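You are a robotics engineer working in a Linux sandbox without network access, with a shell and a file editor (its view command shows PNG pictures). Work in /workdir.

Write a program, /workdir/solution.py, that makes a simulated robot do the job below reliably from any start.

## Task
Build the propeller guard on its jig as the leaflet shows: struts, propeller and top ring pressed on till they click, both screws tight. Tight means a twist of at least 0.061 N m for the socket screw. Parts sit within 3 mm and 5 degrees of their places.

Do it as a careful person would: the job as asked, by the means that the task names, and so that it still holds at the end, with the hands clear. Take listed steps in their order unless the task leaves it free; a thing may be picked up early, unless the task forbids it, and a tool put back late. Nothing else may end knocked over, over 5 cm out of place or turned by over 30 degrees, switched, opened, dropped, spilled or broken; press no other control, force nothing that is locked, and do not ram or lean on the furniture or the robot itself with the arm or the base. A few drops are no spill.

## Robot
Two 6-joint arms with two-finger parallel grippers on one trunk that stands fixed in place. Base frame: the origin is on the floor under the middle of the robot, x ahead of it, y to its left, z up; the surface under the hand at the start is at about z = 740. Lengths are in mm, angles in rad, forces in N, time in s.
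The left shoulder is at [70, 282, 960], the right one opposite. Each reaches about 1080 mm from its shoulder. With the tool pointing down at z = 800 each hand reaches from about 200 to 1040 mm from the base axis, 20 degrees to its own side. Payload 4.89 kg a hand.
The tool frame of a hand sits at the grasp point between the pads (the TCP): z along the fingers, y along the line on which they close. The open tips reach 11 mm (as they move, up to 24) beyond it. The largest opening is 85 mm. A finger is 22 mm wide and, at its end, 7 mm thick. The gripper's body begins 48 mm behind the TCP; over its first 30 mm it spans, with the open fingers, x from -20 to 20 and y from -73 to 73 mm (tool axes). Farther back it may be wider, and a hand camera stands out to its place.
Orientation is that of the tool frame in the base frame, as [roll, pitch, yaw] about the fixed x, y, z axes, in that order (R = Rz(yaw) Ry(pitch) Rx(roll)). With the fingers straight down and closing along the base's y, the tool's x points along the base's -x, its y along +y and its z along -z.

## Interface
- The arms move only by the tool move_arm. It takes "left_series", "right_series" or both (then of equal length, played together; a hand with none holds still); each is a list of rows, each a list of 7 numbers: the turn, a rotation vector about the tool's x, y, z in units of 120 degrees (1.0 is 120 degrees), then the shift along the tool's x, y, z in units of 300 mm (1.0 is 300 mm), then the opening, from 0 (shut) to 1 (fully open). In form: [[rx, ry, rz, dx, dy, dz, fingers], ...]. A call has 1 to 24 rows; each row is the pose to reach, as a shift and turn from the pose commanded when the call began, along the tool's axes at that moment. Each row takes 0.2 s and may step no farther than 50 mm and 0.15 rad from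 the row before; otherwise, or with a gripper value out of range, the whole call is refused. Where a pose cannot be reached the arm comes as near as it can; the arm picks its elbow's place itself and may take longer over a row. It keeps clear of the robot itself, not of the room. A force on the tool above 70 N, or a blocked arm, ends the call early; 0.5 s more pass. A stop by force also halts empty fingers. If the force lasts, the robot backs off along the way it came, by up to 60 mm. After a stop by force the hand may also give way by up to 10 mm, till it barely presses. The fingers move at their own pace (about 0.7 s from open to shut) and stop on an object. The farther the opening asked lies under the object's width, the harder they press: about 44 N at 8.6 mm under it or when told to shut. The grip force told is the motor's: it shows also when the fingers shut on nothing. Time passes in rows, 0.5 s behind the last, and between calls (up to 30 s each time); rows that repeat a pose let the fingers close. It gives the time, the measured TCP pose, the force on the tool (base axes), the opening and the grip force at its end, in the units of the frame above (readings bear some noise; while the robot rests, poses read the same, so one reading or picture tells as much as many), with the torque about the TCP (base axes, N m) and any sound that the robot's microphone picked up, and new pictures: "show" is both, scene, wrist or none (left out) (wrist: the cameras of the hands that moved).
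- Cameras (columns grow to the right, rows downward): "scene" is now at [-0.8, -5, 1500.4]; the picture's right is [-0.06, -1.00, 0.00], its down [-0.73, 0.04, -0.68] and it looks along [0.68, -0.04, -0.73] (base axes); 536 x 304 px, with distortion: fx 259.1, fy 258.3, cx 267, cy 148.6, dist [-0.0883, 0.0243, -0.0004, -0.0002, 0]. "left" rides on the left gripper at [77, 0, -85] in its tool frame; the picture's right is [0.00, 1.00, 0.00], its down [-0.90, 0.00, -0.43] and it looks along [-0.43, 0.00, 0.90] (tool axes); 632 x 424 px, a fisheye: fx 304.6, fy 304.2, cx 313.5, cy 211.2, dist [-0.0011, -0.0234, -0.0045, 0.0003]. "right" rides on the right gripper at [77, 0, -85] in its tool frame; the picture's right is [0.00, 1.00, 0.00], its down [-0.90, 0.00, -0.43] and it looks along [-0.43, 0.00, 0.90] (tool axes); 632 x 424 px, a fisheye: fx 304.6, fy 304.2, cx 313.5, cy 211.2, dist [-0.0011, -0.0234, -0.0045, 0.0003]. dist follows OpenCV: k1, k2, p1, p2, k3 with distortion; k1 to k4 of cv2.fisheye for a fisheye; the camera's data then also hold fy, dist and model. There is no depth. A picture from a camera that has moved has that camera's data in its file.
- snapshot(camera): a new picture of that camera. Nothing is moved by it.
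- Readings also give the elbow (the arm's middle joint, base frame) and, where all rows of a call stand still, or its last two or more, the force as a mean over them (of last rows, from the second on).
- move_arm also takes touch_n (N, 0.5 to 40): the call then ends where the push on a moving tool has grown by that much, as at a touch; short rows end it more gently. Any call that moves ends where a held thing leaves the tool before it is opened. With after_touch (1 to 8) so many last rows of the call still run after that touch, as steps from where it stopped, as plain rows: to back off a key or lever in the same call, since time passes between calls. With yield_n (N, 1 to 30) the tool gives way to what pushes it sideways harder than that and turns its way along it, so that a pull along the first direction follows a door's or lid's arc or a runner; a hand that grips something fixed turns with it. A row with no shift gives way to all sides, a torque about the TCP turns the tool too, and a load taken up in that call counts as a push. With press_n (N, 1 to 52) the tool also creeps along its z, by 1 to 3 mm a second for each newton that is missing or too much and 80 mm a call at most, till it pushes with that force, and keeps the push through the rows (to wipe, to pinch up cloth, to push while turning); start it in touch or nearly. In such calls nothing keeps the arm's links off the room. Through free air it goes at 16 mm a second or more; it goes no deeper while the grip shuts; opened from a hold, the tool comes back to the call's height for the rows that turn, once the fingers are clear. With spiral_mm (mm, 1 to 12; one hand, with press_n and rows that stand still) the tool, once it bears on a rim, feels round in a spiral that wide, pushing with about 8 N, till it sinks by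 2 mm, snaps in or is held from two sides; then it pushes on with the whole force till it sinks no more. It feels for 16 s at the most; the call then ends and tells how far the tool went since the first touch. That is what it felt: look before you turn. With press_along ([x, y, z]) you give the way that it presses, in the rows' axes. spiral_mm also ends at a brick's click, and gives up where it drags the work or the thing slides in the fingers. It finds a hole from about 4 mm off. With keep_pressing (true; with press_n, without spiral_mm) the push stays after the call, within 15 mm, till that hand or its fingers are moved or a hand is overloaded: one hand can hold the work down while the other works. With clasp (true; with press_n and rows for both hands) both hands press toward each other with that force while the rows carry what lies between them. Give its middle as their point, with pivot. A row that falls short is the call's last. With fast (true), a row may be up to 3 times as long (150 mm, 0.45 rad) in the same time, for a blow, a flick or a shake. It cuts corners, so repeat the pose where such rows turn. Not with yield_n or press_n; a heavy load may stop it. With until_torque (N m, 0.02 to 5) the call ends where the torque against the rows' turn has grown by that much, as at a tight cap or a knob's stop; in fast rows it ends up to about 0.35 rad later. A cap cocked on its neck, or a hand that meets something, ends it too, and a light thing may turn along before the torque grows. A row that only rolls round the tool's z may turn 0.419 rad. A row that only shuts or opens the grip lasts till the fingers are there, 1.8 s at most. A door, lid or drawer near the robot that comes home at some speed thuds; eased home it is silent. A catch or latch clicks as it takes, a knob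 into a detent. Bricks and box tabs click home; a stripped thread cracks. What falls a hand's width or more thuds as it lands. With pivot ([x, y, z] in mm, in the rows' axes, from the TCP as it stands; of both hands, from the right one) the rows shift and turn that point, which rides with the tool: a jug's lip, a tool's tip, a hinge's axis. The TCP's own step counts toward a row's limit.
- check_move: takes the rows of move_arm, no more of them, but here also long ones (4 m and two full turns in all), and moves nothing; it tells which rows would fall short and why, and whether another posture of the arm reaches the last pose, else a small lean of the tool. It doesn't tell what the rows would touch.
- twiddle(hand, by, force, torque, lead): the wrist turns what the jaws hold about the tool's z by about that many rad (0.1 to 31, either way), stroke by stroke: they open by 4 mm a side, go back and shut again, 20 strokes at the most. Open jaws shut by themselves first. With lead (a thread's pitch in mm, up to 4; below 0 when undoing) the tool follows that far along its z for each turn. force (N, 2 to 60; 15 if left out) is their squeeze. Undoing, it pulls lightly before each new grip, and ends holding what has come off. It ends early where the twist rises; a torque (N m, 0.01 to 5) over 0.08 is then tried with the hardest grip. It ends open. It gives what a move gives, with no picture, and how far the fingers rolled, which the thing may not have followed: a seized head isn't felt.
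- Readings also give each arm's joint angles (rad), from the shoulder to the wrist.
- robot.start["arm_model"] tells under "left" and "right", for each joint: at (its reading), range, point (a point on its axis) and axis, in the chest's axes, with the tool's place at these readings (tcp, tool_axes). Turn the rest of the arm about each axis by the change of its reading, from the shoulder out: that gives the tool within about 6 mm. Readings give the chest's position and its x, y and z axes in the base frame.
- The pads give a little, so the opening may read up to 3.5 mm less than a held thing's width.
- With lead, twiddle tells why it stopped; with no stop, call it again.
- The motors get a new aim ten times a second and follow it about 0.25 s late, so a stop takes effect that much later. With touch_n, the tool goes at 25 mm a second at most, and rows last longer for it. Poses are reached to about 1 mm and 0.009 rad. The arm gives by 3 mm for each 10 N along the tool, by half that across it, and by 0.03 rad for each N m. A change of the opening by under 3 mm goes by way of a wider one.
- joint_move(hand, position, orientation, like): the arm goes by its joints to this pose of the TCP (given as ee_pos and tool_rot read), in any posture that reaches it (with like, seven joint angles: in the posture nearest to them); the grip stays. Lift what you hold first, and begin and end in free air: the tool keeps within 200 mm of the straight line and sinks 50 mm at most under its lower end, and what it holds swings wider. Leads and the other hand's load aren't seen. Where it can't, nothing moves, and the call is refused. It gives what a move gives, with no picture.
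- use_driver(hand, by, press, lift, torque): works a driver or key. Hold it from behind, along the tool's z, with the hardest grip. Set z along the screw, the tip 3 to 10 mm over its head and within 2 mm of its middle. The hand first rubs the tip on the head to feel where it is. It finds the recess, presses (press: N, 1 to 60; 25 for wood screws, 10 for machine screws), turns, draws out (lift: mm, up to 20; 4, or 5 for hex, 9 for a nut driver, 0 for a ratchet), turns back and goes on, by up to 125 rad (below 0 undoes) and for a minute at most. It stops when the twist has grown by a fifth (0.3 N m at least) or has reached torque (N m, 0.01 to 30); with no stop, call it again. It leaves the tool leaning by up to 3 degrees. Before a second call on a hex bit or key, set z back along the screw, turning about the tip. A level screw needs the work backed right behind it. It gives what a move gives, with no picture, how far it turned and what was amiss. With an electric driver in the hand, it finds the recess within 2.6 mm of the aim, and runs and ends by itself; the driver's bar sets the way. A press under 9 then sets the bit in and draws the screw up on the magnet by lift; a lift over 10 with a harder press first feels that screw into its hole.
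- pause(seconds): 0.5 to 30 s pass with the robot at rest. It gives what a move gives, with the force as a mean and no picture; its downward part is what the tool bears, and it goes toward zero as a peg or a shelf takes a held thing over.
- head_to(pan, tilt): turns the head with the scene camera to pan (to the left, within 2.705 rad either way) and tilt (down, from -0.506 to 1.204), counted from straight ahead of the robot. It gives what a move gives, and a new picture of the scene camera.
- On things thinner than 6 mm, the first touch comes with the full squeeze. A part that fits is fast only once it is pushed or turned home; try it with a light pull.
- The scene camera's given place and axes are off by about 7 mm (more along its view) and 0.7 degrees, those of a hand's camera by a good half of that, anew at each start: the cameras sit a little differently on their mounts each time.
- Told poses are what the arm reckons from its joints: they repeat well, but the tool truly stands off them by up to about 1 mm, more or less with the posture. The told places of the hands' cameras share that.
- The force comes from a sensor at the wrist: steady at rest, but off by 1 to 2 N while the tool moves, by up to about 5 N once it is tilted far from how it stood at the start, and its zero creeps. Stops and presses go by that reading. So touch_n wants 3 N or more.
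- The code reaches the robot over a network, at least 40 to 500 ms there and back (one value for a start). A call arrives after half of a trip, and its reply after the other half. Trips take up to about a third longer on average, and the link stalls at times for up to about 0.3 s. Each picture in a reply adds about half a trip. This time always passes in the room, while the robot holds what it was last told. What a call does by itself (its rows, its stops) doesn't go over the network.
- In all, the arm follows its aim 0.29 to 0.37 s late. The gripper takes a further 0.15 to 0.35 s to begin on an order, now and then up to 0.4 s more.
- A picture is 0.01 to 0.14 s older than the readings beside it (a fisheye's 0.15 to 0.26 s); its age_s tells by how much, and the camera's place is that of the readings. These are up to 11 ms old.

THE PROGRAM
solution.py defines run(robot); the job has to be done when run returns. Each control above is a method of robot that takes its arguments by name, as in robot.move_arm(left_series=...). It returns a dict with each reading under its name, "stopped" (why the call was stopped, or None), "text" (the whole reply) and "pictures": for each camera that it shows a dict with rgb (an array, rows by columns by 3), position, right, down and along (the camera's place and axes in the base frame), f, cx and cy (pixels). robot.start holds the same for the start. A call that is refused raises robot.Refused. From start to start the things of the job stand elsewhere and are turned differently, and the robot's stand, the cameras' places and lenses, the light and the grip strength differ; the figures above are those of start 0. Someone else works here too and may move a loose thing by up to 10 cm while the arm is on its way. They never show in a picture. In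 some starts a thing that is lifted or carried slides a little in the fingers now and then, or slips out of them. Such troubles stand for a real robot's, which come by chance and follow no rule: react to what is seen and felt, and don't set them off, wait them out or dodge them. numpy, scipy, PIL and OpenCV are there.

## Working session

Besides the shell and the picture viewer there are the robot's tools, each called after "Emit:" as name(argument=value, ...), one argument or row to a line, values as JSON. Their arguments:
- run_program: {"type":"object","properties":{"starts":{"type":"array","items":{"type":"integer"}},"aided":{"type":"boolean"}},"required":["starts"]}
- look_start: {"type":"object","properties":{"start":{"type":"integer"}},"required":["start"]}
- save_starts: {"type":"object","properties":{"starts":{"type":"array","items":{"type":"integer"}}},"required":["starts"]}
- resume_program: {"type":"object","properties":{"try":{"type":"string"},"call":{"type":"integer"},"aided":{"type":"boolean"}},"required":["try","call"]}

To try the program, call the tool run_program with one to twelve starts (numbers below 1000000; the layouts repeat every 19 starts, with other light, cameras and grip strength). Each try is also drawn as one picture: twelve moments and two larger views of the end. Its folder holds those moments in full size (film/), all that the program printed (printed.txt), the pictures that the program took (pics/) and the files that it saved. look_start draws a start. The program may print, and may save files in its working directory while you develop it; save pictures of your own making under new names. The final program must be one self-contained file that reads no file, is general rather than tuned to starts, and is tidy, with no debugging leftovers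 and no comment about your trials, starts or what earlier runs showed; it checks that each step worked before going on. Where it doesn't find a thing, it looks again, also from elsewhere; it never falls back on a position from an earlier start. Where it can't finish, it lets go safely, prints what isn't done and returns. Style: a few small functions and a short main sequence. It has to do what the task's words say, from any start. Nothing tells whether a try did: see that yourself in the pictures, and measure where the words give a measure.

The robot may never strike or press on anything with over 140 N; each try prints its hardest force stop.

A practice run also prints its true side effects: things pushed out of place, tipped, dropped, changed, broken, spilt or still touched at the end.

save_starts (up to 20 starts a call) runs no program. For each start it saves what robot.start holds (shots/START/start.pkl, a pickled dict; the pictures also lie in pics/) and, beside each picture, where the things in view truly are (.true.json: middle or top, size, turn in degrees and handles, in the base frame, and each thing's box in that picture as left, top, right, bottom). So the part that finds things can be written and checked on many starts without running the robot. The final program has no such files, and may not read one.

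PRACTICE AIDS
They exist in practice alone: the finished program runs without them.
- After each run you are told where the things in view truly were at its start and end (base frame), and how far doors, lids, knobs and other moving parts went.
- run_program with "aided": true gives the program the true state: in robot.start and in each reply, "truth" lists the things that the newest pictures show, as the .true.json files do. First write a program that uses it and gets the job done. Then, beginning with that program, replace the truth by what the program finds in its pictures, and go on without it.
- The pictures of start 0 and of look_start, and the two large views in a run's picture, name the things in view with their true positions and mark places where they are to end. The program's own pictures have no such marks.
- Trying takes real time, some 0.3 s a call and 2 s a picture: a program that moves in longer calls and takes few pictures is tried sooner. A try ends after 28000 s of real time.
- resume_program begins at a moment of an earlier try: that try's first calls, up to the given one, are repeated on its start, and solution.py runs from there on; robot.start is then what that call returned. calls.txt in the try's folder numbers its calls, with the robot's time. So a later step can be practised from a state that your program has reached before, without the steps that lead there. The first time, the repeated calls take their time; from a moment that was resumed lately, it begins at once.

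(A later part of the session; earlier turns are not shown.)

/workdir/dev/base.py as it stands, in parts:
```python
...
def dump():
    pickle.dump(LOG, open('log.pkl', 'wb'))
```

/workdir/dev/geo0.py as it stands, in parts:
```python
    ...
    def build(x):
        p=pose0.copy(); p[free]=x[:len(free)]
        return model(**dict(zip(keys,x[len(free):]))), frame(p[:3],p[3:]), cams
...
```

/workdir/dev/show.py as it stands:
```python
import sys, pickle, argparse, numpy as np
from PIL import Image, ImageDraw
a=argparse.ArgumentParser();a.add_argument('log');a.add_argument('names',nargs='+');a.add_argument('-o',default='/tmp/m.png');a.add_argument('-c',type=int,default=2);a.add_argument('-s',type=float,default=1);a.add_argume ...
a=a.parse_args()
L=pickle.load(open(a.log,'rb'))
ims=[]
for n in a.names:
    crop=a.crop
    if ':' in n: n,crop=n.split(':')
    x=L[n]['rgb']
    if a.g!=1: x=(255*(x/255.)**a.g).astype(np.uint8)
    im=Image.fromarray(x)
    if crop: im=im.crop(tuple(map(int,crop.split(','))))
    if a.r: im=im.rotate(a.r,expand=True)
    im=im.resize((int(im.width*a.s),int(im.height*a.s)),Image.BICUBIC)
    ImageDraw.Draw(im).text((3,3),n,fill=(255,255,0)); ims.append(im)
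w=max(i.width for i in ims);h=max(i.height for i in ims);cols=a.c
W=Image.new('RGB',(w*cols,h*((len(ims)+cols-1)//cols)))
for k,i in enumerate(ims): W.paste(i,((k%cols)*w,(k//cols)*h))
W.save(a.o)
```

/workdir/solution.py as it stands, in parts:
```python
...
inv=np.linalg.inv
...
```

```bash
cd /workdir; head -42 runs/016_start0/printed.txt | cut -c1-200
```

```text
       [([735.0, 0.0, 884.0], -180.0, 0, [832.0, 935.0])]
       [([885.0, -172.0, 856.0], 90.0, 0, [805.0, 908.0])]
key in 512.0 [ 885.3 -171.   853.9] [-0.1  1.   0.7] [-0.14 -0.02  0.  ] 15.9 stopped in row 18 (right hand): the force on the []
       [([888.0, -172.0, 797.0], 90.0, 3, [745.0, 848.0])]
at prop 523.8 [ 850.5 -388.5  768. ] [-0.3  0.7  0.1] [-0.1  -0.05  0.  ] 35.5 None []
grip 526.1 [ 850.5 -388.5  768.1] [-0.3  0.9  0.1] [-0.12 -0.02  0.01] 23.3 None []
       [([852.0, -388.0, 825.0], 114.0, 29, [804.0, 845.0])]
held 528.7 [ 850.6 -388.5  838.3] [-0.5  0.7 -0.3] [-0.07 -0.09 -0.01] 23.3 None []
down 535.8 [ 562.1 -400.3  766.1] [0.  1.1 0.9] [-0.12 -0.05  0.04] 23.3 stopped in row 9 (right hand): the force on the  []
       [([562.0, -403.0, 748.0], 179.0, 0, [740.0, 757.0])]
at prop 545.4 [ 562.7 -403.1  766. ] [-0.6  1.1  0.1] [-0.16 -0.11  0.04] 36.3 None []
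grip 547.7 [ 562.7 -403.1  766.1] [-0.3  1.1  0.7] [-0.15 -0.06  0.02] 20.0 None []
       [([563.0, -403.0, 909.0], 179.0, 0, [900.0, 917.0])]
       [([763.0, -1.0, 827.0], -90.0, 0, [806.0, 849.0]), ([763.0, 1.0, 869.0], 83.0, 0, [860.0, 878.0])]
touch 561.7 [763.2  -1.  865. ] [0.  0.8 0.7] [-0.19 -0.04  0.02] 19.6 stopped in row 14 (right hand): the force on the ['heard: snap']
       [([763.0, 0.0, 848.0], 83.0, 0, [840.0, 857.0])]
press 8 565.5 [763.3  -0.6 865. ] [-1.7 -0.2  7.9] [-0.2   0.01  0.02] 19.6 None []
       [([763.0, 1.0, 848.0], 83.0, 0, [840.0, 857.0])]
press 14 569.2 [763.3  -0.6 865. ] [-2.9 -1.  13.2] [-0.17  0.05  0.03] 19.6 None []
       [([763.0, 1.0, 848.0], 83.0, 0, [840.0, 857.0])]
press 20 573.0 [763.4  -0.6 864.9] [-4.6 -1.9 20.7] [-0.15  0.1   0.03] 19.6 None []
       [([763.0, 1.0, 848.0], 83.0, 0, [840.0, 857.0])]
       [([763.0, 1.0, 848.0], 83.0, 0, [840.0, 857.0])]
at ring 589.6 [ 689.5 -359.3  768.7] [-0.3  0.8  0. ] [-0.12 -0.04  0.02] 31.4 None []
grip 591.9 [ 689.5 -359.3  768.7] [-0.2  0.8  0.1] [-0.05 -0.08  0.05] 15.9 None []
       [([789.0, -344.0, 917.0], -81.0, 0, [910.0, 924.0])]
held 594.8 [ 689.6 -359.8  939.1] [-0.2  1.  -1.2] [-0.13  0.02  0.01] 15.9 None []
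       [([762.0, -1.0, 917.0], -89.0, 0, [910.0, 924.0])]
       [([662.0, 0.0, 807.0], -90.0, 0, [752.0, 862.0]), ([713.0, 87.0, 807.0], -90.0, 0, [752.0, 862.0]), ([713.0, -88.0, 807.0], -90.0, 0, [752.0, 862.0]), ([814.0, 87.0, 807.0], -90.0, 0, [752.0, 8
touch 605.9 [662.5   0.2 888.2] [-0.4  2.6 -1.8] [-0.09  0.01 -0.03] 15.9 stopped in row 9 (right hand): the force on the  []
       [([763.0, 0.0, 867.0], -89.0, 0, [860.0, 875.0])]
       [([763.0, 0.0, 861.0], -90.0, 0, [854.0, 867.0])]
cap 0 623.1 [863.5  -0.7 890. ] [0.1 1.  0.8] [-0.15 -0.01  0.03] 0.0 stopped in row 14 (right hand): the force on the []
   press 625.2 [863.5  -0.7 889.3] [-0.7  0.9 19.8] [-0.17  0.07  0.04] 0.0 None []
       [([763.0, 0.0, 861.0], -90.0, 0, [854.0, 867.0])]
cap 180 634.9 [662.7   0.  890. ] [0.  0.8 1. ] [-0.12  0.02  0.03] 0.0 stopped in row 13 (right hand): the force on the []
   press 637.0 [662.7   0.1 889.3] [-4.7 -1.7 19.5] [-0.15  0.06  0.02] 0.0 None []
       [([763.0, 0.0, 861.0], -90.0, 0, [854.0, 867.0])]
cap 60 646.6 [813.4  86.9 889.9] [0.2 1.2 1. ] [-0.17 -0.01  0.05] 0.0 stopped in row 14 (right hand): the force on the []
   press 648.7 [813.2  87.  889.5] [-0.2  0.8 19.8] [-0.12  0.05  0.03] 0.0 None []
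       [([763.0, 0.0, 861.0], -90.0, 0, [854.0, 867.0])]
cap 240 658.7 [713.4 -86.7 890. ] [-0.1  1.3  0.8] [-0.21  0.02  0.03] 0.0 stopped in row 14 (right hand): the force on the []
```

```bash
cd /workdir
python dev/show.py runs/016_start0/log.pkl prop_held2 prop_hover top_high top_left keyhover keyleft -c 2 -s 1.25 -g 0.8
python - <<'EOF'
import pickle
for s in (0,1,2,7,16):
    o=pickle.load(open(f'/workdir/shots/{s}/start.pkl','rb'))
    print(s,o['chest position'],o['left_ee_pos'],o['right_ee_pos'],o['left_tool_rot'],o['head pan, tilt'],o['pictures']['scene'].keys() if s==0 else '')
    if s in(0,7):
        for j in o['arm_model']['right'].get('joints',[]): print('   ',j)
        print({k:v for k,v in o['arm_model']['right'].items() if k!='joints'})
EOF
```

```text
0 [0.0, -0.0, 960.0] [680.9, 330.3, 1019.4] [520.4, -208.4, 1080.8] [-3.142, 0.0, 3.141] [-0.059, 0.819] dict_keys(['position', 'right', 'down', 'along', 'f', 'cx', 'cy', 'fy', 'dist', 'model', 'age_s', 'rgb'])
{'at': [0.16319, 0.00401, 0.0, 1.72596, 1.7298, 1.57027, 0.16319], 'range': [[-2.96706, 2.96706], [-1.65806, 1.95477], [0.0, 0.0], [0.03491, 2.86234], [-1.15192, 4.76475], [-2.96706, 2.96706], [-3.05433, 3.05433]], 'point': [[60.0, -420.0, 0.0], [37.6, -283.8, 0.0], [37.6, -283.8, 0.0], [60.6, -412.8, 425.0], [442.5, -349.9, 362.9], [421.8, -224.6, 362.9], [520.5, -208.3, 262.9]], 'axis': [[0.0, 0.0, 1.0], [-0.1625, 0.9867, 0.0], [0.0, 0.0, 0.0], [-0.1625, 0.9867, 0.0], [0.1625, -0.9867, 0.0], [-0.9867, -0.1625, 0.0002], [-0.0002, 0.0004, -1.0]], 'slides': [False, False, False, False, False, False, False], 'tcp': [520.4, -208.3, 120.8], 'tool_axes': [[-1.0, -0.0001, 0.0002], [-0.0001, 1.0, 0.0004], [-0.0002, 0.0004, -1.0]]}
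1 [0.1, -0.1, 959.9] [534.0, 417.9, 1079.0] [558.6, -46.7, 1005.1] [3.141, 0.002, -3.142] [-0.038, 0.85] 
2 [0.1, 0.2, 960.1] [655.0, 241.1, 1055.3] [576.5, -345.4, 1065.2] [3.142, 0.0, -3.142] [-0.14, 0.929] 
7 [-0.1, 0.1, 960.0] [578.8, 322.5, 1080.0] [568.6, -264.7, 1008.9] [3.141, 0.0, -3.142] [-0.066, 0.874] 
{'at': [0.04206, 0.10751, 0.0, 1.80554, 1.91218, 1.57184, 0.04032], 'range': [[-2.96706, 2.96706], [-1.65806, 1.95477], [0.0, 0.0], [0.03491, 2.86234], [-1.15192, 4.76475], [-2.96706, 2.96706], [-3.05433, 3.05433]], 'point': [[60.0, -420.0, 0.0], [54.2, -282.1, 0.0], [54.2, -282.1, 0.0], [105.3, -411.1, 422.5], [474.2, -395.5, 290.9], [468.9, -268.7, 290.9], [568.7, -264.6, 190.8]], 'axis': [[0.0, 0.0, 1.0], [-0.0421, 0.9991, 0.0], [0.0, 0.0, 0.0], [-0.0421, 0.9991, 0.0], [0.0421, -0.9991, 0.0], [-0.9991, -0.0421, 0.0011], [-0.001, -0.0011, -1.0]], 'slides': [False, False, False, False, False, False, False], 'tcp': [568.5, -264.7, 48.8], 'tool_axes': [[-1.0, -0.0017, 0.001], [-0.0017, 1.0, -0.0011], [-0.001, -0.0011, -1.0]]}
16 [0.0, 0.0, 960.0] [645.1, 240.0, 1084.6] [584.6, -171.2, 1007.8] [3.142, 0.0, -3.139] [-0.201, 0.834] 
```

View /tmp/m.png

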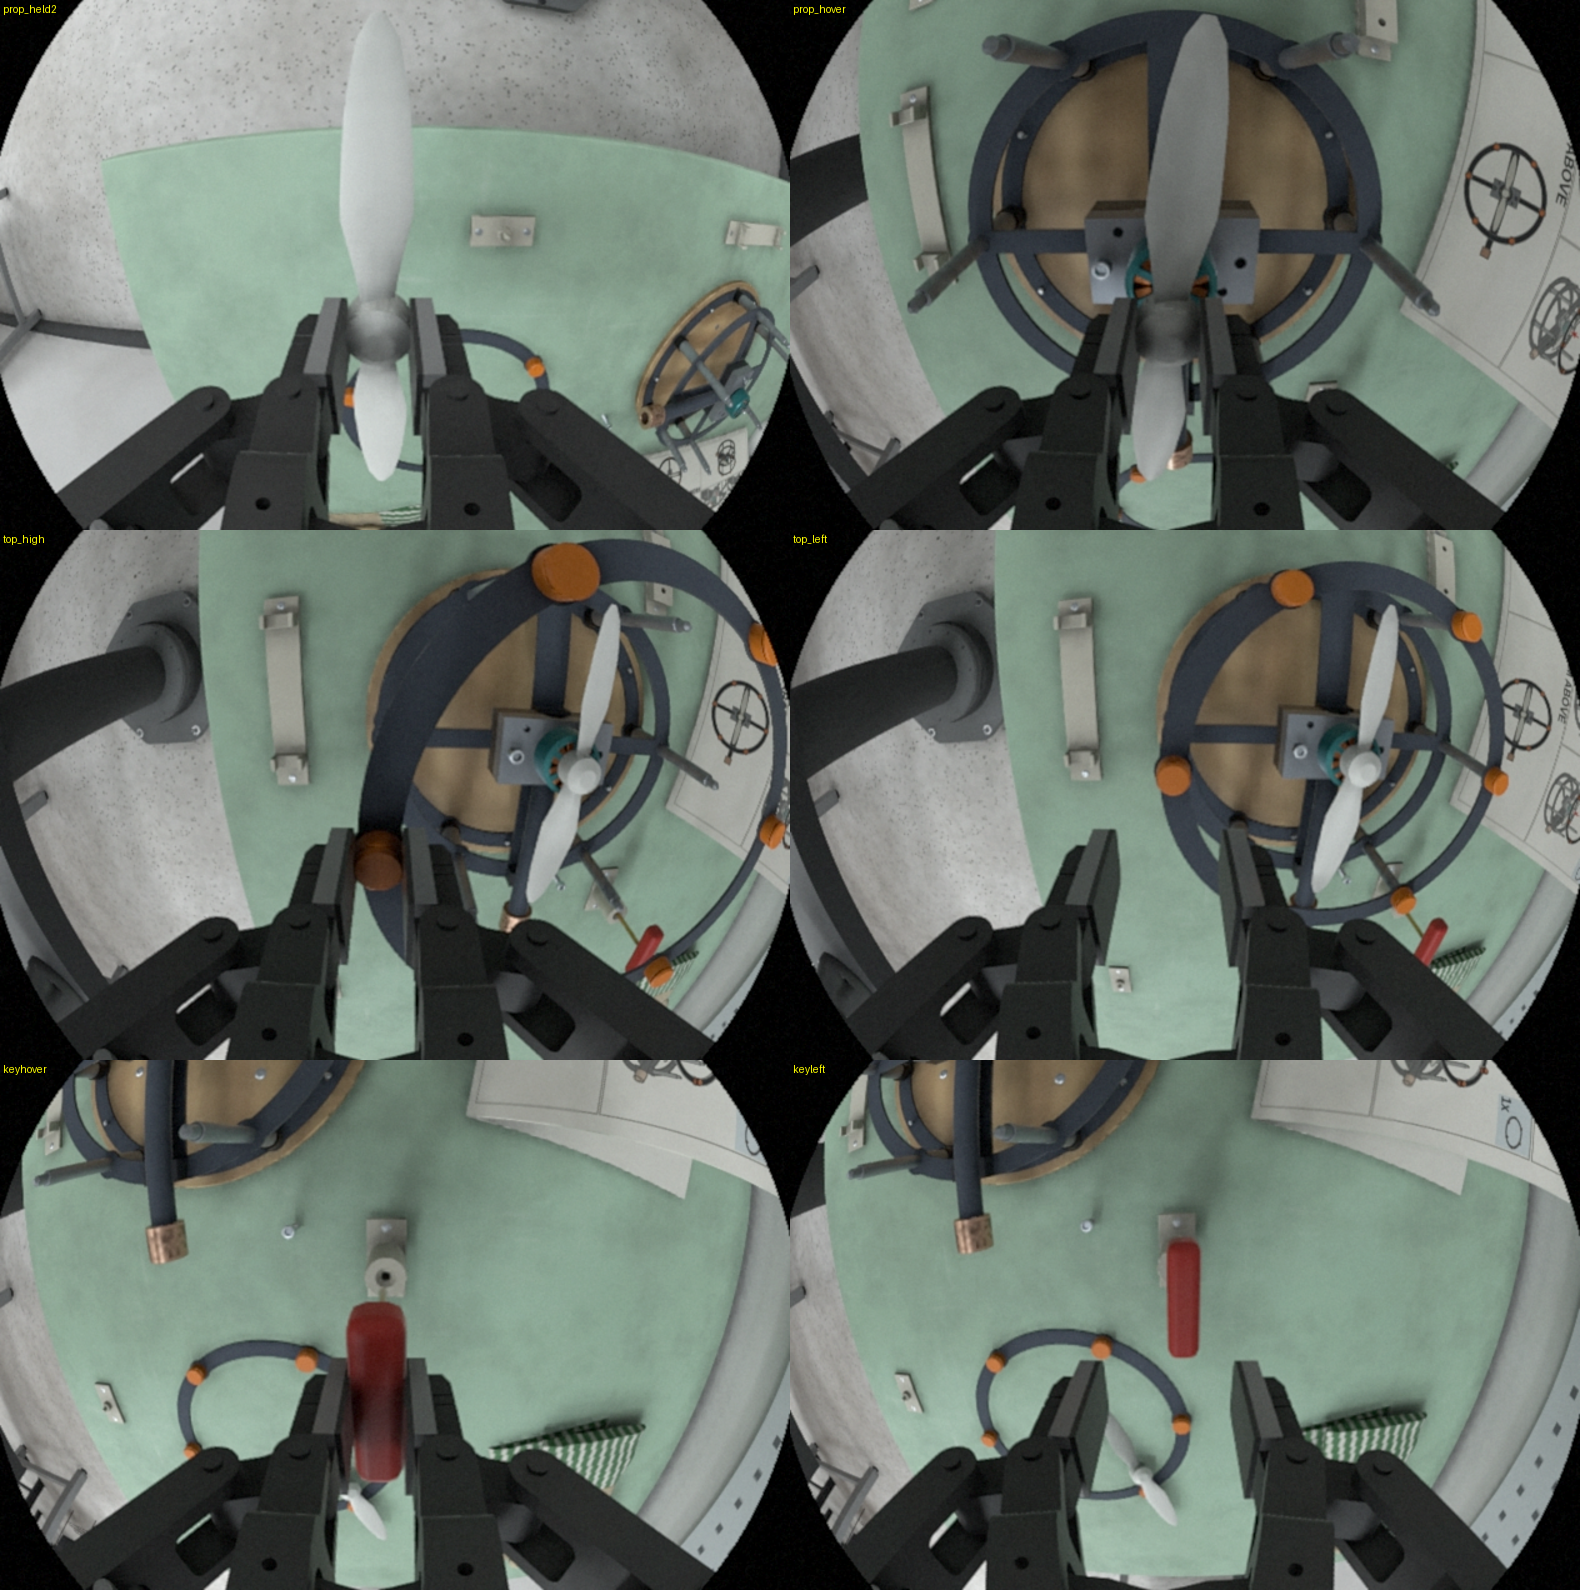

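```bash
cd /workdir
python - <<'EOF'
import pickle,json,glob,numpy as np,cv2
ims=[]
for s in range(19):
    o=pickle.load(open(f'/workdir/shots/{s}/start.pkl','rb')); p=o['pictures']['scene']
    ims.append(cv2.resize(p['rgb'][20:230,60:480],None,fx=1,fy=1))
    if s==0: print({k:v for k,v in p.items() if k!='rgb'}); print({k:v for k,v in o['pictures']['left'].items() if k!='rgb'}); print(o['arm_model']['left'])
ims.append(ims[0]*0)
cv2.imwrite('/tmp/m.png',np.vstack([np.hstack(ims[k:k+4]) for k in range(0,20,4)])[...,::-1])
EOF
```

```text
{'position': array([-8.0000e-01, -5.0000e+00,  1.5004e+03]), 'right': array([-0.0588, -0.9983,  0.    ]), 'down': array([-0.7285,  0.0429, -0.6837]), 'along': array([ 0.6825, -0.0402, -0.7298]), 'f': 259.1, 'cx': 267.0, 'cy': 148.6, 'fy': 258.3, 'dist': array([-0.0883,  0.0243, -0.0004, -0.0002,  0.    ]), 'model': 'radial', 'age_s': 0.036}
{'position': array([ 604.6,  330.4, 1104.8]), 'right': array([-9.0e-04,  1.0e+00,  1.1e-03]), 'down': array([9.027e-01, 4.000e-04, 4.304e-01]), 'along': array([ 0.4304,  0.0013, -0.9027]), 'f': 304.6, 'cx': 313.5, 'cy': 211.2, 'fy': 304.2, 'dist': array([-0.0011, -0.0234, -0.0045,  0.0003]), 'model': 'fisheye', 'age_s': 0.241}
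{'at': [-0.07191, 0.32184, 0.0, 1.5118, 1.83347, 1.57062, -0.07121], 'range': [[-2.96706, 2.96706], [-1.65806, 1.95477], [0.0, 0.0], [0.03491, 2.86234], [-1.15192, 4.76475], [-2.96706, 2.96706], [-3.05433, 3.05433]], 'point': [[60.0, 420.0, 0.0], [69.9, 282.4, 0.0], [69.9, 282.4, 0.0], [194.6, 422.7, 403.2], [572.1, 449.8, 301.3], [581.3, 323.2, 301.3], [681.0, 330.3, 201.3]], 'axis': [[0.0, 0.0, -1.0], [-0.0718, 0.9974, 0.0], [0.0, 0.0, 0.0], [-0.0718, 0.9974, 0.0], [0.0718, -0.9974, 0.0], [0.9974, 0.0718, -0.0003], [0.0003, 0.0001, 1.0]], 'slides': [False, False, False, False, False, False, False], 'tcp': [680.9, 330.3, 59.2], 'tool_axes': [[-1.0, -0.0006, 0.0003], [-0.0006, 1.0, -0.0001], [-0.0003, -0.0001, -1.0]]}
```

View /tmp/m.png

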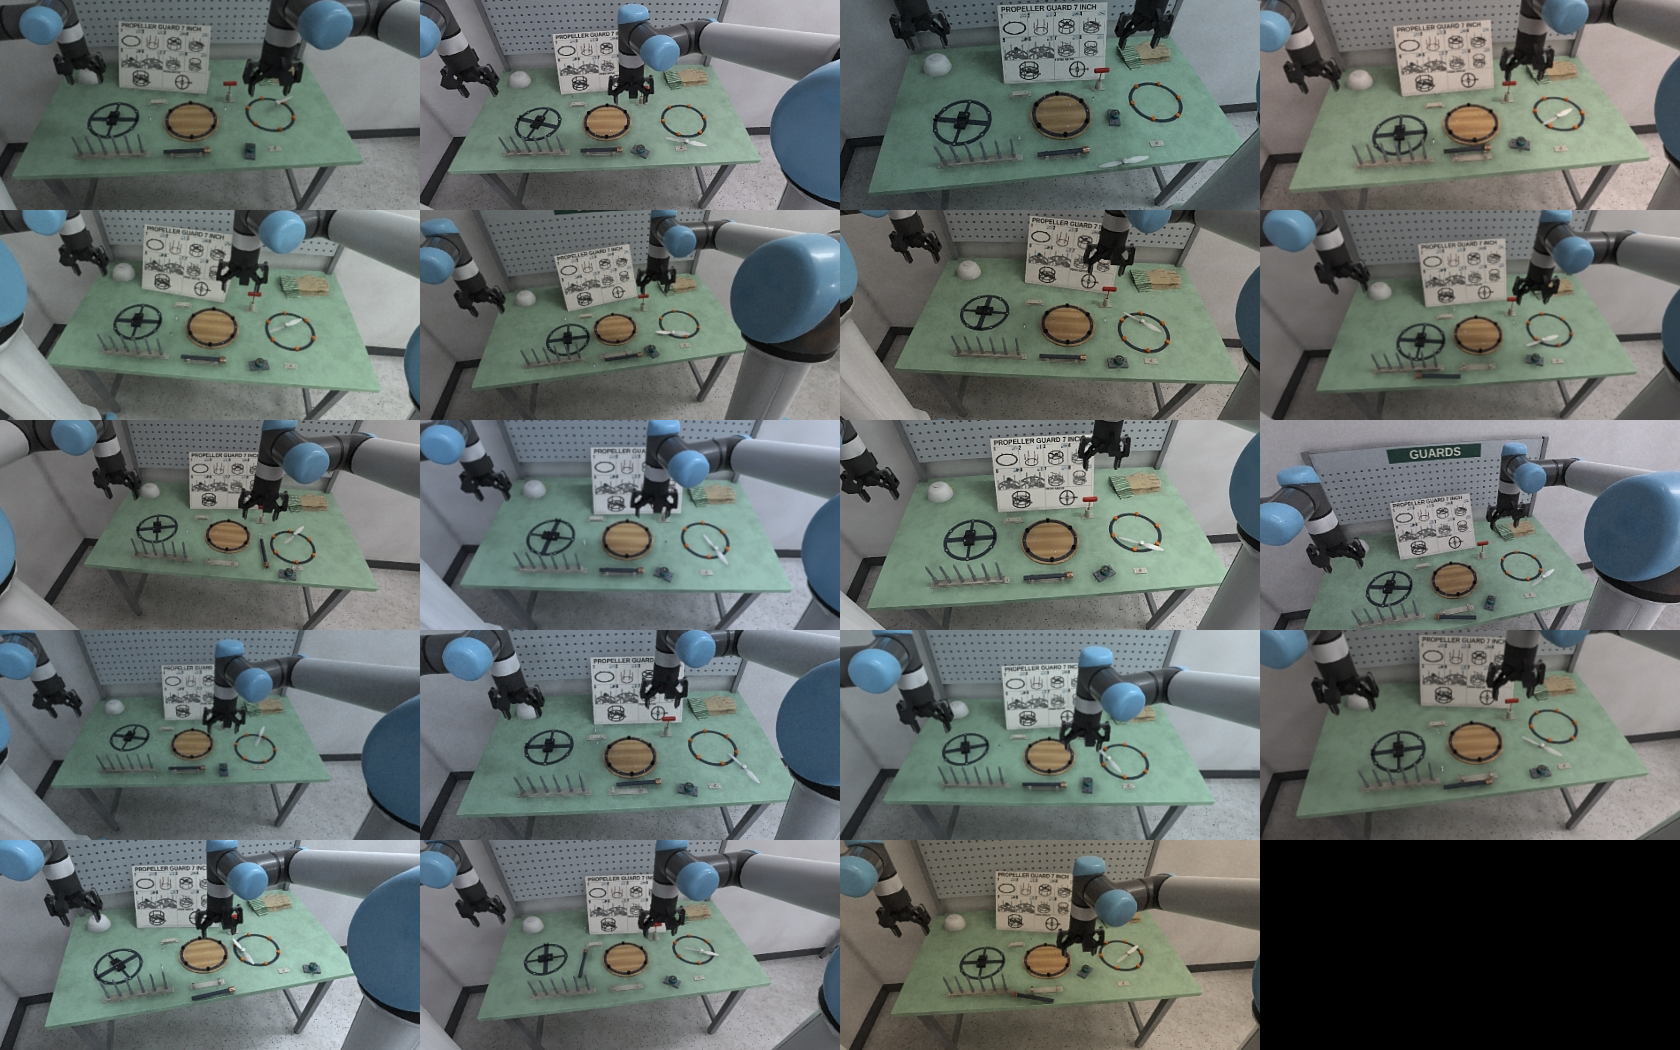

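Emit:
save_starts(
  starts=[19,21,35,54,73,92,111,130,149,168,187,206],
)

```text
shots/19: start.pkl, pics/000_scene.true.json, pics/000_right.true.json, pics/000_left.true.json
shots/21: start.pkl, pics/000_scene.true.json, pics/000_right.true.json, pics/000_left.true.json
shots/35: start.pkl, pics/000_scene.true.json, pics/000_right.true.json, pics/000_left.true.json
shots/54: start.pkl, pics/000_scene.true.json, pics/000_right.true.json, pics/000_left.true.json
shots/73: start.pkl, pics/000_scene.true.json, pics/000_right.true.json, pics/000_left.true.json
shots/92: start.pkl, pics/000_scene.true.json, pics/000_right.true.json, pics/000_left.true.json
shots/111: start.pkl, pics/000_scene.true.json, pics/000_right.true.json, pics/000_left.true.json
shots/130: start.pkl, pics/000_scene.true.json, pics/000_right.true.json, pics/000_left.true.json
shots/149: start.pkl, pics/000_scene.true.json, pics/000_right.true.json, pics/000_left.true.json
shots/168: start.pkl, pics/000_scene.true.json, pics/000_right.true.json, pics/000_left.true.json
shots/187: start.pkl, pics/000_scene.true.json, pics/000_right.true.json, pics/000_left.true.json
shots/206: start.pkl, pics/000_scene.true.json, pics/000_right.true.json, pics/000_left.true.json
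```

```bash
cd /workdir; python - <<'EOF'
import json,glob,pickle
for s in (0,19,2,21,16,35,54,73,92,111,130,206):
    t=json.load(open(glob.glob(f'/workdir/shots/{s}/pics/*scene.true.json')[0]))
    t=t if isinstance(t,list) else t['things']
    o=pickle.load(open(f'/workdir/shots/{s}/start.pkl','rb'))
    print(s,o['chest position'],[(a['name'][:6],[int(c) for c in a['centre']],a['foot_top_z'][0]) for a in t if any(k in a['name'] for k in ('lower','middle','clamp','leaflet','tube'))])
EOF
```

```text
0 [0.0, -0.0, 960.0] [('spoked', [789, 328, 751], 740.0), ('carbon', [587, 20, 760], 747.0), ('motor ', [585, -216, 761], 740.0), ('lower ', [763, 0, 754], 748.0)]
19 [-0.0, 0.0, 960.1] [('spoked', [789, 328, 751], 740.0), ('carbon', [587, 20, 760], 747.0), ('motor ', [585, -216, 761], 740.0), ('lower ', [763, 0, 754], 748.0)]
2 [0.1, 0.2, 960.1] [('spoked', [623, 216, 751], 740.0), ('carbon', [438, -130, 760], 747.0), ('motor ', [573, -344, 761], 740.0), ('lower ', [613, -150, 754], 748.0)]
21 [-0.1, 0.1, 960.1] [('spoked', [623, 216, 751], 740.0), ('carbon', [438, -130, 760], 747.0), ('motor ', [573, -344, 761], 740.0), ('leafle', [890, -156, 873], 740.0), ('lower ', [613, -150, 754], 748.0)]
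16 [0.0, 0.0, 960.0] [('spoked', [775, 234, 751], 740.0), ('carbon', [533, -142, 750], 736.0), ('motor ', [572, -587, 761], 740.0), ('lower ', [763, -150, 754], 748.0)]
35 [0.1, -0.1, 960.1] [('spoked', [775, 234, 751], 740.0), ('carbon', [533, -142, 750], 736.0), ('motor ', [572, -587, 761], 740.0), ('lower ', [763, -150, 754], 748.0)]
54 [0.2, 0.1, 959.7] [('spoked', [775, 234, 751], 740.0), ('carbon', [533, -142, 750], 736.0), ('motor ', [572, -587, 761], 740.0), ('lower ', [763, -150, 754], 748.0)]
73 [0.2, 0.1, 960.0] [('spoked', [775, 234, 751], 740.0), ('carbon', [533, -142, 750], 736.0), ('motor ', [572, -587, 761], 740.0), ('lower ', [763, -150, 754], 748.0)]
92 [0.0, -0.1, 960.1] [('spoked', [775, 234, 751], 740.0), ('carbon', [533, -142, 750], 736.0), ('motor ', [572, -587, 761], 740.0), ('lower ', [763, -150, 754], 748.0)]
111 [0.0, 0.1, 960.0] [('spoked', [775, 234, 751], 740.0), ('carbon', [533, -142, 750], 736.0), ('motor ', [572, -587, 761], 740.0), ('lower ', [763, -150, 754], 748.0)]
130 [0.1, -0.2, 960.1] [('spoked', [775, 234, 751], 740.0), ('carbon', [533, -142, 750], 736.0), ('motor ', [572, -587, 761], 740.0), ('lower ', [763, -150, 754], 748.0)]
206 [-0.1, -0.2, 959.9] [('spoked', [775, 234, 751], 740.0), ('carbon', [533, -142, 750], 736.0), ('motor ', [572, -587, 761], 740.0), ('lower ', [763, -150, 754], 748.0)]
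```

```bash
mkdir -p /workdir/src; cd /workdir; cat > src/a_geometry.py <<'EOF'
"""Builds the propeller guard on its jig. Lengths are in mm; poses are 4 x 4 matrices in the base frame."""
from dataclasses import dataclass, field
from itertools import product

import cv2
import numpy as np
from numpy.linalg import inv, norm
from scipy.optimize import least_squares
from scipy.spatial.transform import Rotation

TABLE = 740.0
DOWN = np.diag([-1.0, 1.0, -1.0, 1.0])


class Trouble(Exception):
    """A step did not work out."""


# ---------------------------------------------------------------- poses and shapes

def frame(place=(0, 0, 0), turn=(0, 0, 0)):
    pose = np.eye(4)
    pose[:3, :3] = Rotation.from_rotvec(turn).as_matrix()
    pose[:3, 3] = place
    return pose


def shift(x=0.0, y=0.0, z=0.0):
    return frame((x, y, z))


def spin(angle):
    return frame(turn=(0, 0, angle))


def turn_of(pose):
    return Rotation.from_matrix(pose[:3, :3]).as_rotvec()


def tilt_of(pose):
    return np.arccos(np.clip(pose[2, 2], -1, 1))


def apply(pose, points):
    return np.asarray(points) @ pose[:3, :3].T + pose[:3, 3]


def circle(radius, z, count, x=0.0, y=0.0):
    angles = np.arange(count) * 2 * np.pi / count
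    return np.c_[x + radius * np.cos(angles), y + radius * np.sin(angles), np.full(count, z)]


def rod(radius, z0, z1, x=0.0, y=0.0, top=None):
    return np.r_[circle(radius, z0, 24, x, y), circle(top or radius, z1, 24, x, y)]


def box(x0, x1, y0, y1, z0, z1):
    return np.array(list(product((x0, x1), (y0, y1), (z0, z1))), float)


def hoop(thickness):
    """A flat guard ring, as convex pieces."""
    rims = np.stack([circle(r, z, 60) for r in (94, 108) for z in (0, thickness)], 1)
    return list(np.concatenate([rims, np.roll(rims, 1, 0)], 1))
EOF
cat > src/e_hand.py <<'EOF'


# ---------------------------------------------------------------- arms

def camera_pose(picture):
    pose = shift(*picture["position"])
    pose[:3, :3] = Rotation.from_matrix(np.c_[picture["right"], picture["down"], picture["along"]]).as_matrix()
    return pose


class Hand:
    """One arm with its gripper and camera. `aim` is the pose last commanded, `pose` the one measured."""

    def __init__(self, robot, name):
        self.robot, self.name, self.side = robot, name, 1 if name == "left" else -1
        self.shoulder = np.array([60.0, 420.0 * self.side, 960.0])
        self.opening, self.sounds = 85.0, ""
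        self.read(robot.start)
        self.aim = self.pose
        self.mount = inv(self.pose) @ camera_pose(robot.start["pictures"][name])

    def read(self, reply):
        self.reply = reply
        self.pose = shift(*reply[self.name + "_ee_pos"])
        self.pose[:3, :3] = Rotation.from_euler("xyz", reply[self.name + "_tool_rot"]).as_matrix()
        self.force = np.array(reply[self.name + "_wrist_force"])
        self.width = reply[self.name + "_gripper_width"]
        self.sounds += "".join(line for line in reply.get("text", "").splitlines() if line.startswith("heard"))

    def posture(self, pose):
        """Heading of the arm, stretch from shoulder to wrist, and twist of the last joint at this pose."""
        wrist = apply(pose, (0, 0, -242)) - self.shoulder
        heading = np.arctan2(wrist[1], wrist[0]) + self.side * np.arcsin(134 / max(norm(wrist[:2]), 135))
        across = np.array([-np.sin(heading), np.cos(heading), 0])
        link = np.cross(across, pose[:3, 2])
        link /= norm(link)
        joint = wrist + 100 * link
        return heading, norm(joint - across * (joint @ across)), np.arctan2(-link @ pose[:3, 1], link @ pose[:3, 0])

    def reaches(self, pose):
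        _, stretch, twist = self.posture(pose)
        return 280 < stretch < 806 and abs(twist) < 2.85

    def within_reach(self, pose):
        """The pose, drawn toward the shoulder as far as needed."""
        back = (self.shoulder - pose[:3, 3]) * (1, 1, 0)
        while self.posture(pose)[1] > 795:
            pose = shift(*back * 5 / norm(back)) @ pose
        return pose

    def upright(self, place, twist=0.0):
        """The pose at this place with the fingers straight down and the last joint at this twist."""
        place = self.within_reach(shift(*place) @ DOWN)
        return place @ spin(twist - self.posture(place)[2])

    def coordinates(self, pose):
        """Place, lean and yaw of a pose; the yaw is counted within the range of the last joint."""
        axis = np.cross((0, 0, -1), pose[:3, 2])
        lean = axis * np.arccos(np.clip(-pose[2, 2], -1, 1)) / max(norm(axis), 1e-9)
        heading, _, twist = self.posture(pose)
        yaw = turn_of(frame(turn=-lean) @ pose @ DOWN)[2]
        return np.r_[pose[:3, 3], lean[:2], yaw + 2 * np.pi * round((heading - twist - yaw) / (2 * np.pi))]

    def path(self, goal, step):
        start, end = self.coordinates(self.aim), self.coordinates(goal)
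        way = end - start
        count = int(max(norm(way[:3]) / step, (norm(way[3:5]) + abs(way[5])) / 0.14)) + 1
        return [frame(c[:3], (c[3], c[4], 0)) @ spin(c[5]) @ DOWN for c in np.linspace(start, end, count + 1)[1:]]

    def play(self, poses, show=None, **options):
        """Runs through the poses. True if the touch or twist asked for ended the move."""
        while poses:
            batch, poses = poses[:22], poses[22:]
            steps = [inv(self.aim) @ pose for pose in batch]
            rows = [[*turn_of(s) * 1.5 / np.pi, *s[:3, 3] / 300, min(self.opening / 85, 1.0)] for s in steps]
            if show and not poses:
                options["show"] = show
            self.read(self.robot.move_arm(**{self.name + "_series": rows}, **options))
            self.aim, stopped = batch[-1], self.reply["stopped"]
            if stopped:
                self.aim = self.pose
                if "as was asked" in stopped:
                    return True
                raise Trouble(stopped)
        return False

    def go(self, goal, step=45.0, hold=0, **options):
        return self.play(self.path(goal, step) + [goal] * hold, **options)

    def rise(self, height, **options):
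        self.go(shift(z=max(0.0, height - self.aim[2, 3])) @ self.aim, **options)

    def fingers(self, opening):
        self.opening = opening
        self.play([self.aim] * 5)

    def settle(self, goal, **options):
        """Moves through free air, comes to rest and trims the dead reckoning by the measured pose."""
        self.go(goal, hold=3, **options)
        error = inv(self.aim) @ self.pose
        gain = 1.0 if norm(error[:3, 3]) > 1.5 or norm(turn_of(error)) > 0.015 else 0.3
        self.aim = self.aim @ frame(gain * error[:3, 3], gain * turn_of(error))

    def look(self, goal):
        self.settle(goal, show="wrist")
        log_view(self)  #dbg
        return View(self.reply["pictures"][self.name], self)

    def park(self):
        self.rise(980)
        self.go(self.upright((470, 570 * self.side, 1050)))
EOF
cat > src/y_debug.py <<'EOF'


import pickle, time  #dbg
np.set_printoptions(precision=2, suppress=True, linewidth=200)  #dbg
LOG, TAG = [], [""]  #dbg
def log_view(hand):  #dbg
    d = dict(hand.reply["pictures"][hand.name], pose=hand.pose, mount=hand.mount, side=hand.name, width=hand.width, tag=TAG[0], truth=hand.reply.get("truth"), time=hand.reply["time"], joints=hand.reply[hand.name + "_joint angles"])  #dbg
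    LOG.append(1)  #dbg
    with open("log.pkl", "ab") as f: pickle.dump(d, f)  #dbg
EOF
cat > /tmp/main.py <<'EOF'

class View:
    def __init__(s,*a): pass
def run(robot):
    hands=[Hand(robot,'left'),Hand(robot,'right')]
    for h in hands: h.park()
    o=robot.snapshot(camera='scene'); pickle.dump(dict(o['pictures']['scene'],truth=o.get('truth')),open('scene.pkl','wb'))
    c=[t for t in robot.start['truth'] if 'lower' in t['name']][0]['centre']
    x,y=c[0]+5,c[1]-4
    for h in hands:
        TAG[0]='survey'
        for dx,dy in ((-170,430),(30,430),(30,280),(-170,280),(-170,130),(30,130)):
            T=h.within_reach(shift(x+dx,y+dy*h.side,1000)@DOWN); h.look(T); print(h.name,np.array(h.posture(T)),h.reply[h.name+'_joint angles'],(inv(T)@h.pose)[:3,3])
        TAG[0]='cal'
        for tw,z in ((-2.7,900),(-1.4,940),(0,880),(1.4,900),(2.7,940)):
            T=h.upright((x,y,z),tw); h.look(T); print(h.name,np.array(h.posture(T)),h.reply[h.name+'_joint angles'],(inv(T)@h.pose)[:3,3])
        h.park()
EOF
cat src/a_geometry.py src/e_hand.py src/y_debug.py /tmp/main.py > solution.py
```

```text
(no output)
```

Emit:
run_program(
  starts=[16],
  aided=true,
)

```text
start 16: the program ran to its end; ended at 89 s after 33 calls; force stops 0; side effects: none; picture: runs/018_start16/film.png
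truly, at the start (base frame, mm): spoked middle ring middle [775.0, 234.0, 751.0], turned 121.0 degrees; carbon arm tube middle [533.0, -142.0, 750.0], turned -88.0 degrees; motor clamp middle [572.0, -587.0, 761.0], turned -16.0 degrees; guard strut middle [593.0, 258.0, 802.0], turned -90.0 degrees; guard strut middle [593.0, 213.0, 802.0], turned -90.0 degrees; guard strut middle [593.0, 168.0, 802.0], turned -90.0 degrees; guard strut middle [593.0, 123.0, 802.0], turned -90.0 degrees; guard strut middle [593.0, 78.0, 802.0], turned -90.0 degrees; guard strut middle [593.0, 33.0, 802.0], turned -90.0 degrees; socket screw middle [719.0, 44.0, 750.0], turned 61.0 degrees; white propeller middle [740.0, -328.0, 754.0], turned -164.0 degrees; top guard ring middle [746.0, -396.0, 747.0], turned -87.0 degrees; lower guard ring middle [763.0, -150.0, 754.0], turned -90.0 degrees; red hex key middle [885.0, -322.0, 797.0], turned -90.0 degrees
truly, at the end (base frame, mm): spoked middle ring middle [775.0, 234.0, 751.0], turned 121.0 degrees; carbon arm tube middle [533.0, -142.0, 750.0], turned -88.0 degrees; motor clamp middle [572.0, -587.0, 761.0], turned -16.0 degrees; guard strut middle [593.0, 258.0, 802.0], turned -90.0 degrees; guard strut middle [593.0, 213.0, 802.0], turned -90.0 degrees; guard strut middle [593.0, 168.0, 802.0], turned -90.0 degrees; guard strut middle [593.0, 123.0, 802.0], turned -90.0 degrees; guard strut middle [593.0, 78.0, 802.0], turned -90.0 degrees; guard strut middle [593.0, 33.0, 802.0], turned -90.0 degrees; socket screw middle [826.0, 33.0, 750.0], turned 27.0 degrees; socket screw middle [719.0, 44.0, 750.0], turned 61.0 degrees; white propeller middle [740.0, -328.0, 754.0], turned -164.0 degrees; top guard ring middle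 [746.0, -396.0, 747.0], turned -87.0 degrees
left [ -0.02 523.1   -0.02] [0.019, 0.171, 0.0, 1.758, 1.934, 1.571, 0.019] [-0.3 -0.5  0.4]
left [ -0.01 699.27  -0.01] [0.014, 0.635, 0.0, 1.091, 1.728, 1.571, 0.014] [ 0.  -0.3  0.7]
left [ -0.21 738.95  -0.21] [0.209, 0.756, 0.0, 0.887, 1.644, 1.571, 0.211] [0.4 0.1 0.3]
left [ -0.28 572.53  -0.28] [0.279, 0.3, 0.0, 1.592, 1.894, 1.573, 0.279] [ 0.1  0.3 -0.1]
left [ -0.5  649.03  -0.5 ] [0.497, 0.497, 0.0, 1.309, 1.808, 1.573, 0.497] [ 0.3 -0.1  0.2]
left [ -0.38 792.52  -0.38] [0.384, 0.972, 0.0, 0.492, 1.461, 1.573, 0.384] [0.33 0.04 0.7 ]
left [ -0.53 792.39  -2.7 ] [0.529, 1.108, 0.0, 0.483, 1.585, 1.569, 2.693] [-0.15  0.38  0.9 ]
left [ -0.53 792.8   -1.4 ] [0.527, 1.052, 0.0, 0.489, 1.541, 1.574, 1.403] [0.06 0.25 0.4 ]
left [ -0.53 792.99  -0.  ] [0.531, 1.131, 0.0, 0.487, 1.618, 1.573, 0.003] [ 0.59 -0.74 -0.2 ]
left [ -0.53 792.39   1.4 ] [0.529, 1.098, 0.0, 0.503, 1.602, 1.571, -1.4] [ 0.04 -0.76 -0.5 ]
left [ -0.53 792.8    2.7 ] [0.527, 1.051, 0.0, 0.494, 1.546, 1.567, -2.704] [-0.1  0.3  0. ]
right [ -0.54 527.88  -0.54] [-0.539, 0.185, 0.0, 1.74, 1.925, 1.566, -0.534] [ 0.3 -0.1  0.9]
right [ -0.4  703.07  -0.4 ] [-0.396, 0.646, 0.0, 1.073, 1.719, 1.574, -0.393] [ 0.7 -0.1  0.6]
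right [ -0.2  686.47  -0.2 ] [-0.202, 0.597, 0.0, 1.152, 1.751, 1.569, -0.206] [0.9 0.  0.4]
right [ -0.28 506.91  -0.28] [-0.279, 0.129, 0.0, 1.806, 1.936, 1.569, -0.283] [0.2 0.  0.2]
right [  0.   521.35   0.  ] [0.003, 0.168, 0.0, 1.761, 1.929, 1.569, 0.0] [-0.3  0.3  0. ]
right [  0.   697.88   0.  ] [0.002, 0.632, 0.0, 1.096, 1.726, 1.571, 0.007] [ 0.5 -0.6  0.3]
right [  0.18 669.56  -2.7 ] [0.182, 0.714, 0.0, 1.222, 1.932, 1.576, -2.698] [0.04 0.92 0.1 ]
right [  0.18 681.53  -1.4 ] [0.18, 0.682, 0.0, 1.169, 1.848, 1.571, -1.4] [0.7  0.11 1.1 ]
right [  0.18 664.41  -0.  ] [0.18, 0.733, 0.0, 1.241, 1.972, 1.569, -0.005] [-0.24 -0.35  0.2 ]
right [  0.18 669.56   1.4 ] [0.182, 0.714, 0.0, 1.223, 1.937, 1.571, 1.398] [-0.22  0.02  0.8 ]
right [  0.18 681.53   2.7 ] [0.182, 0.681, 0.0, 1.173, 1.855, 1.573, 2.7] [-0.09  0.3   0.1 ]
```

```bash
cd /workdir; sed -i 's/; print(h.name.*$//' /tmp/main.py; sed -i "s/c=\[t for t in robot.start\['truth'\]/c=[t for t in o['truth']/" /tmp/main.py; cat src/a_geometry.py src/e_hand.py src/y_debug.py /tmp/main.py > solution.py
```

```text
(no output)
```

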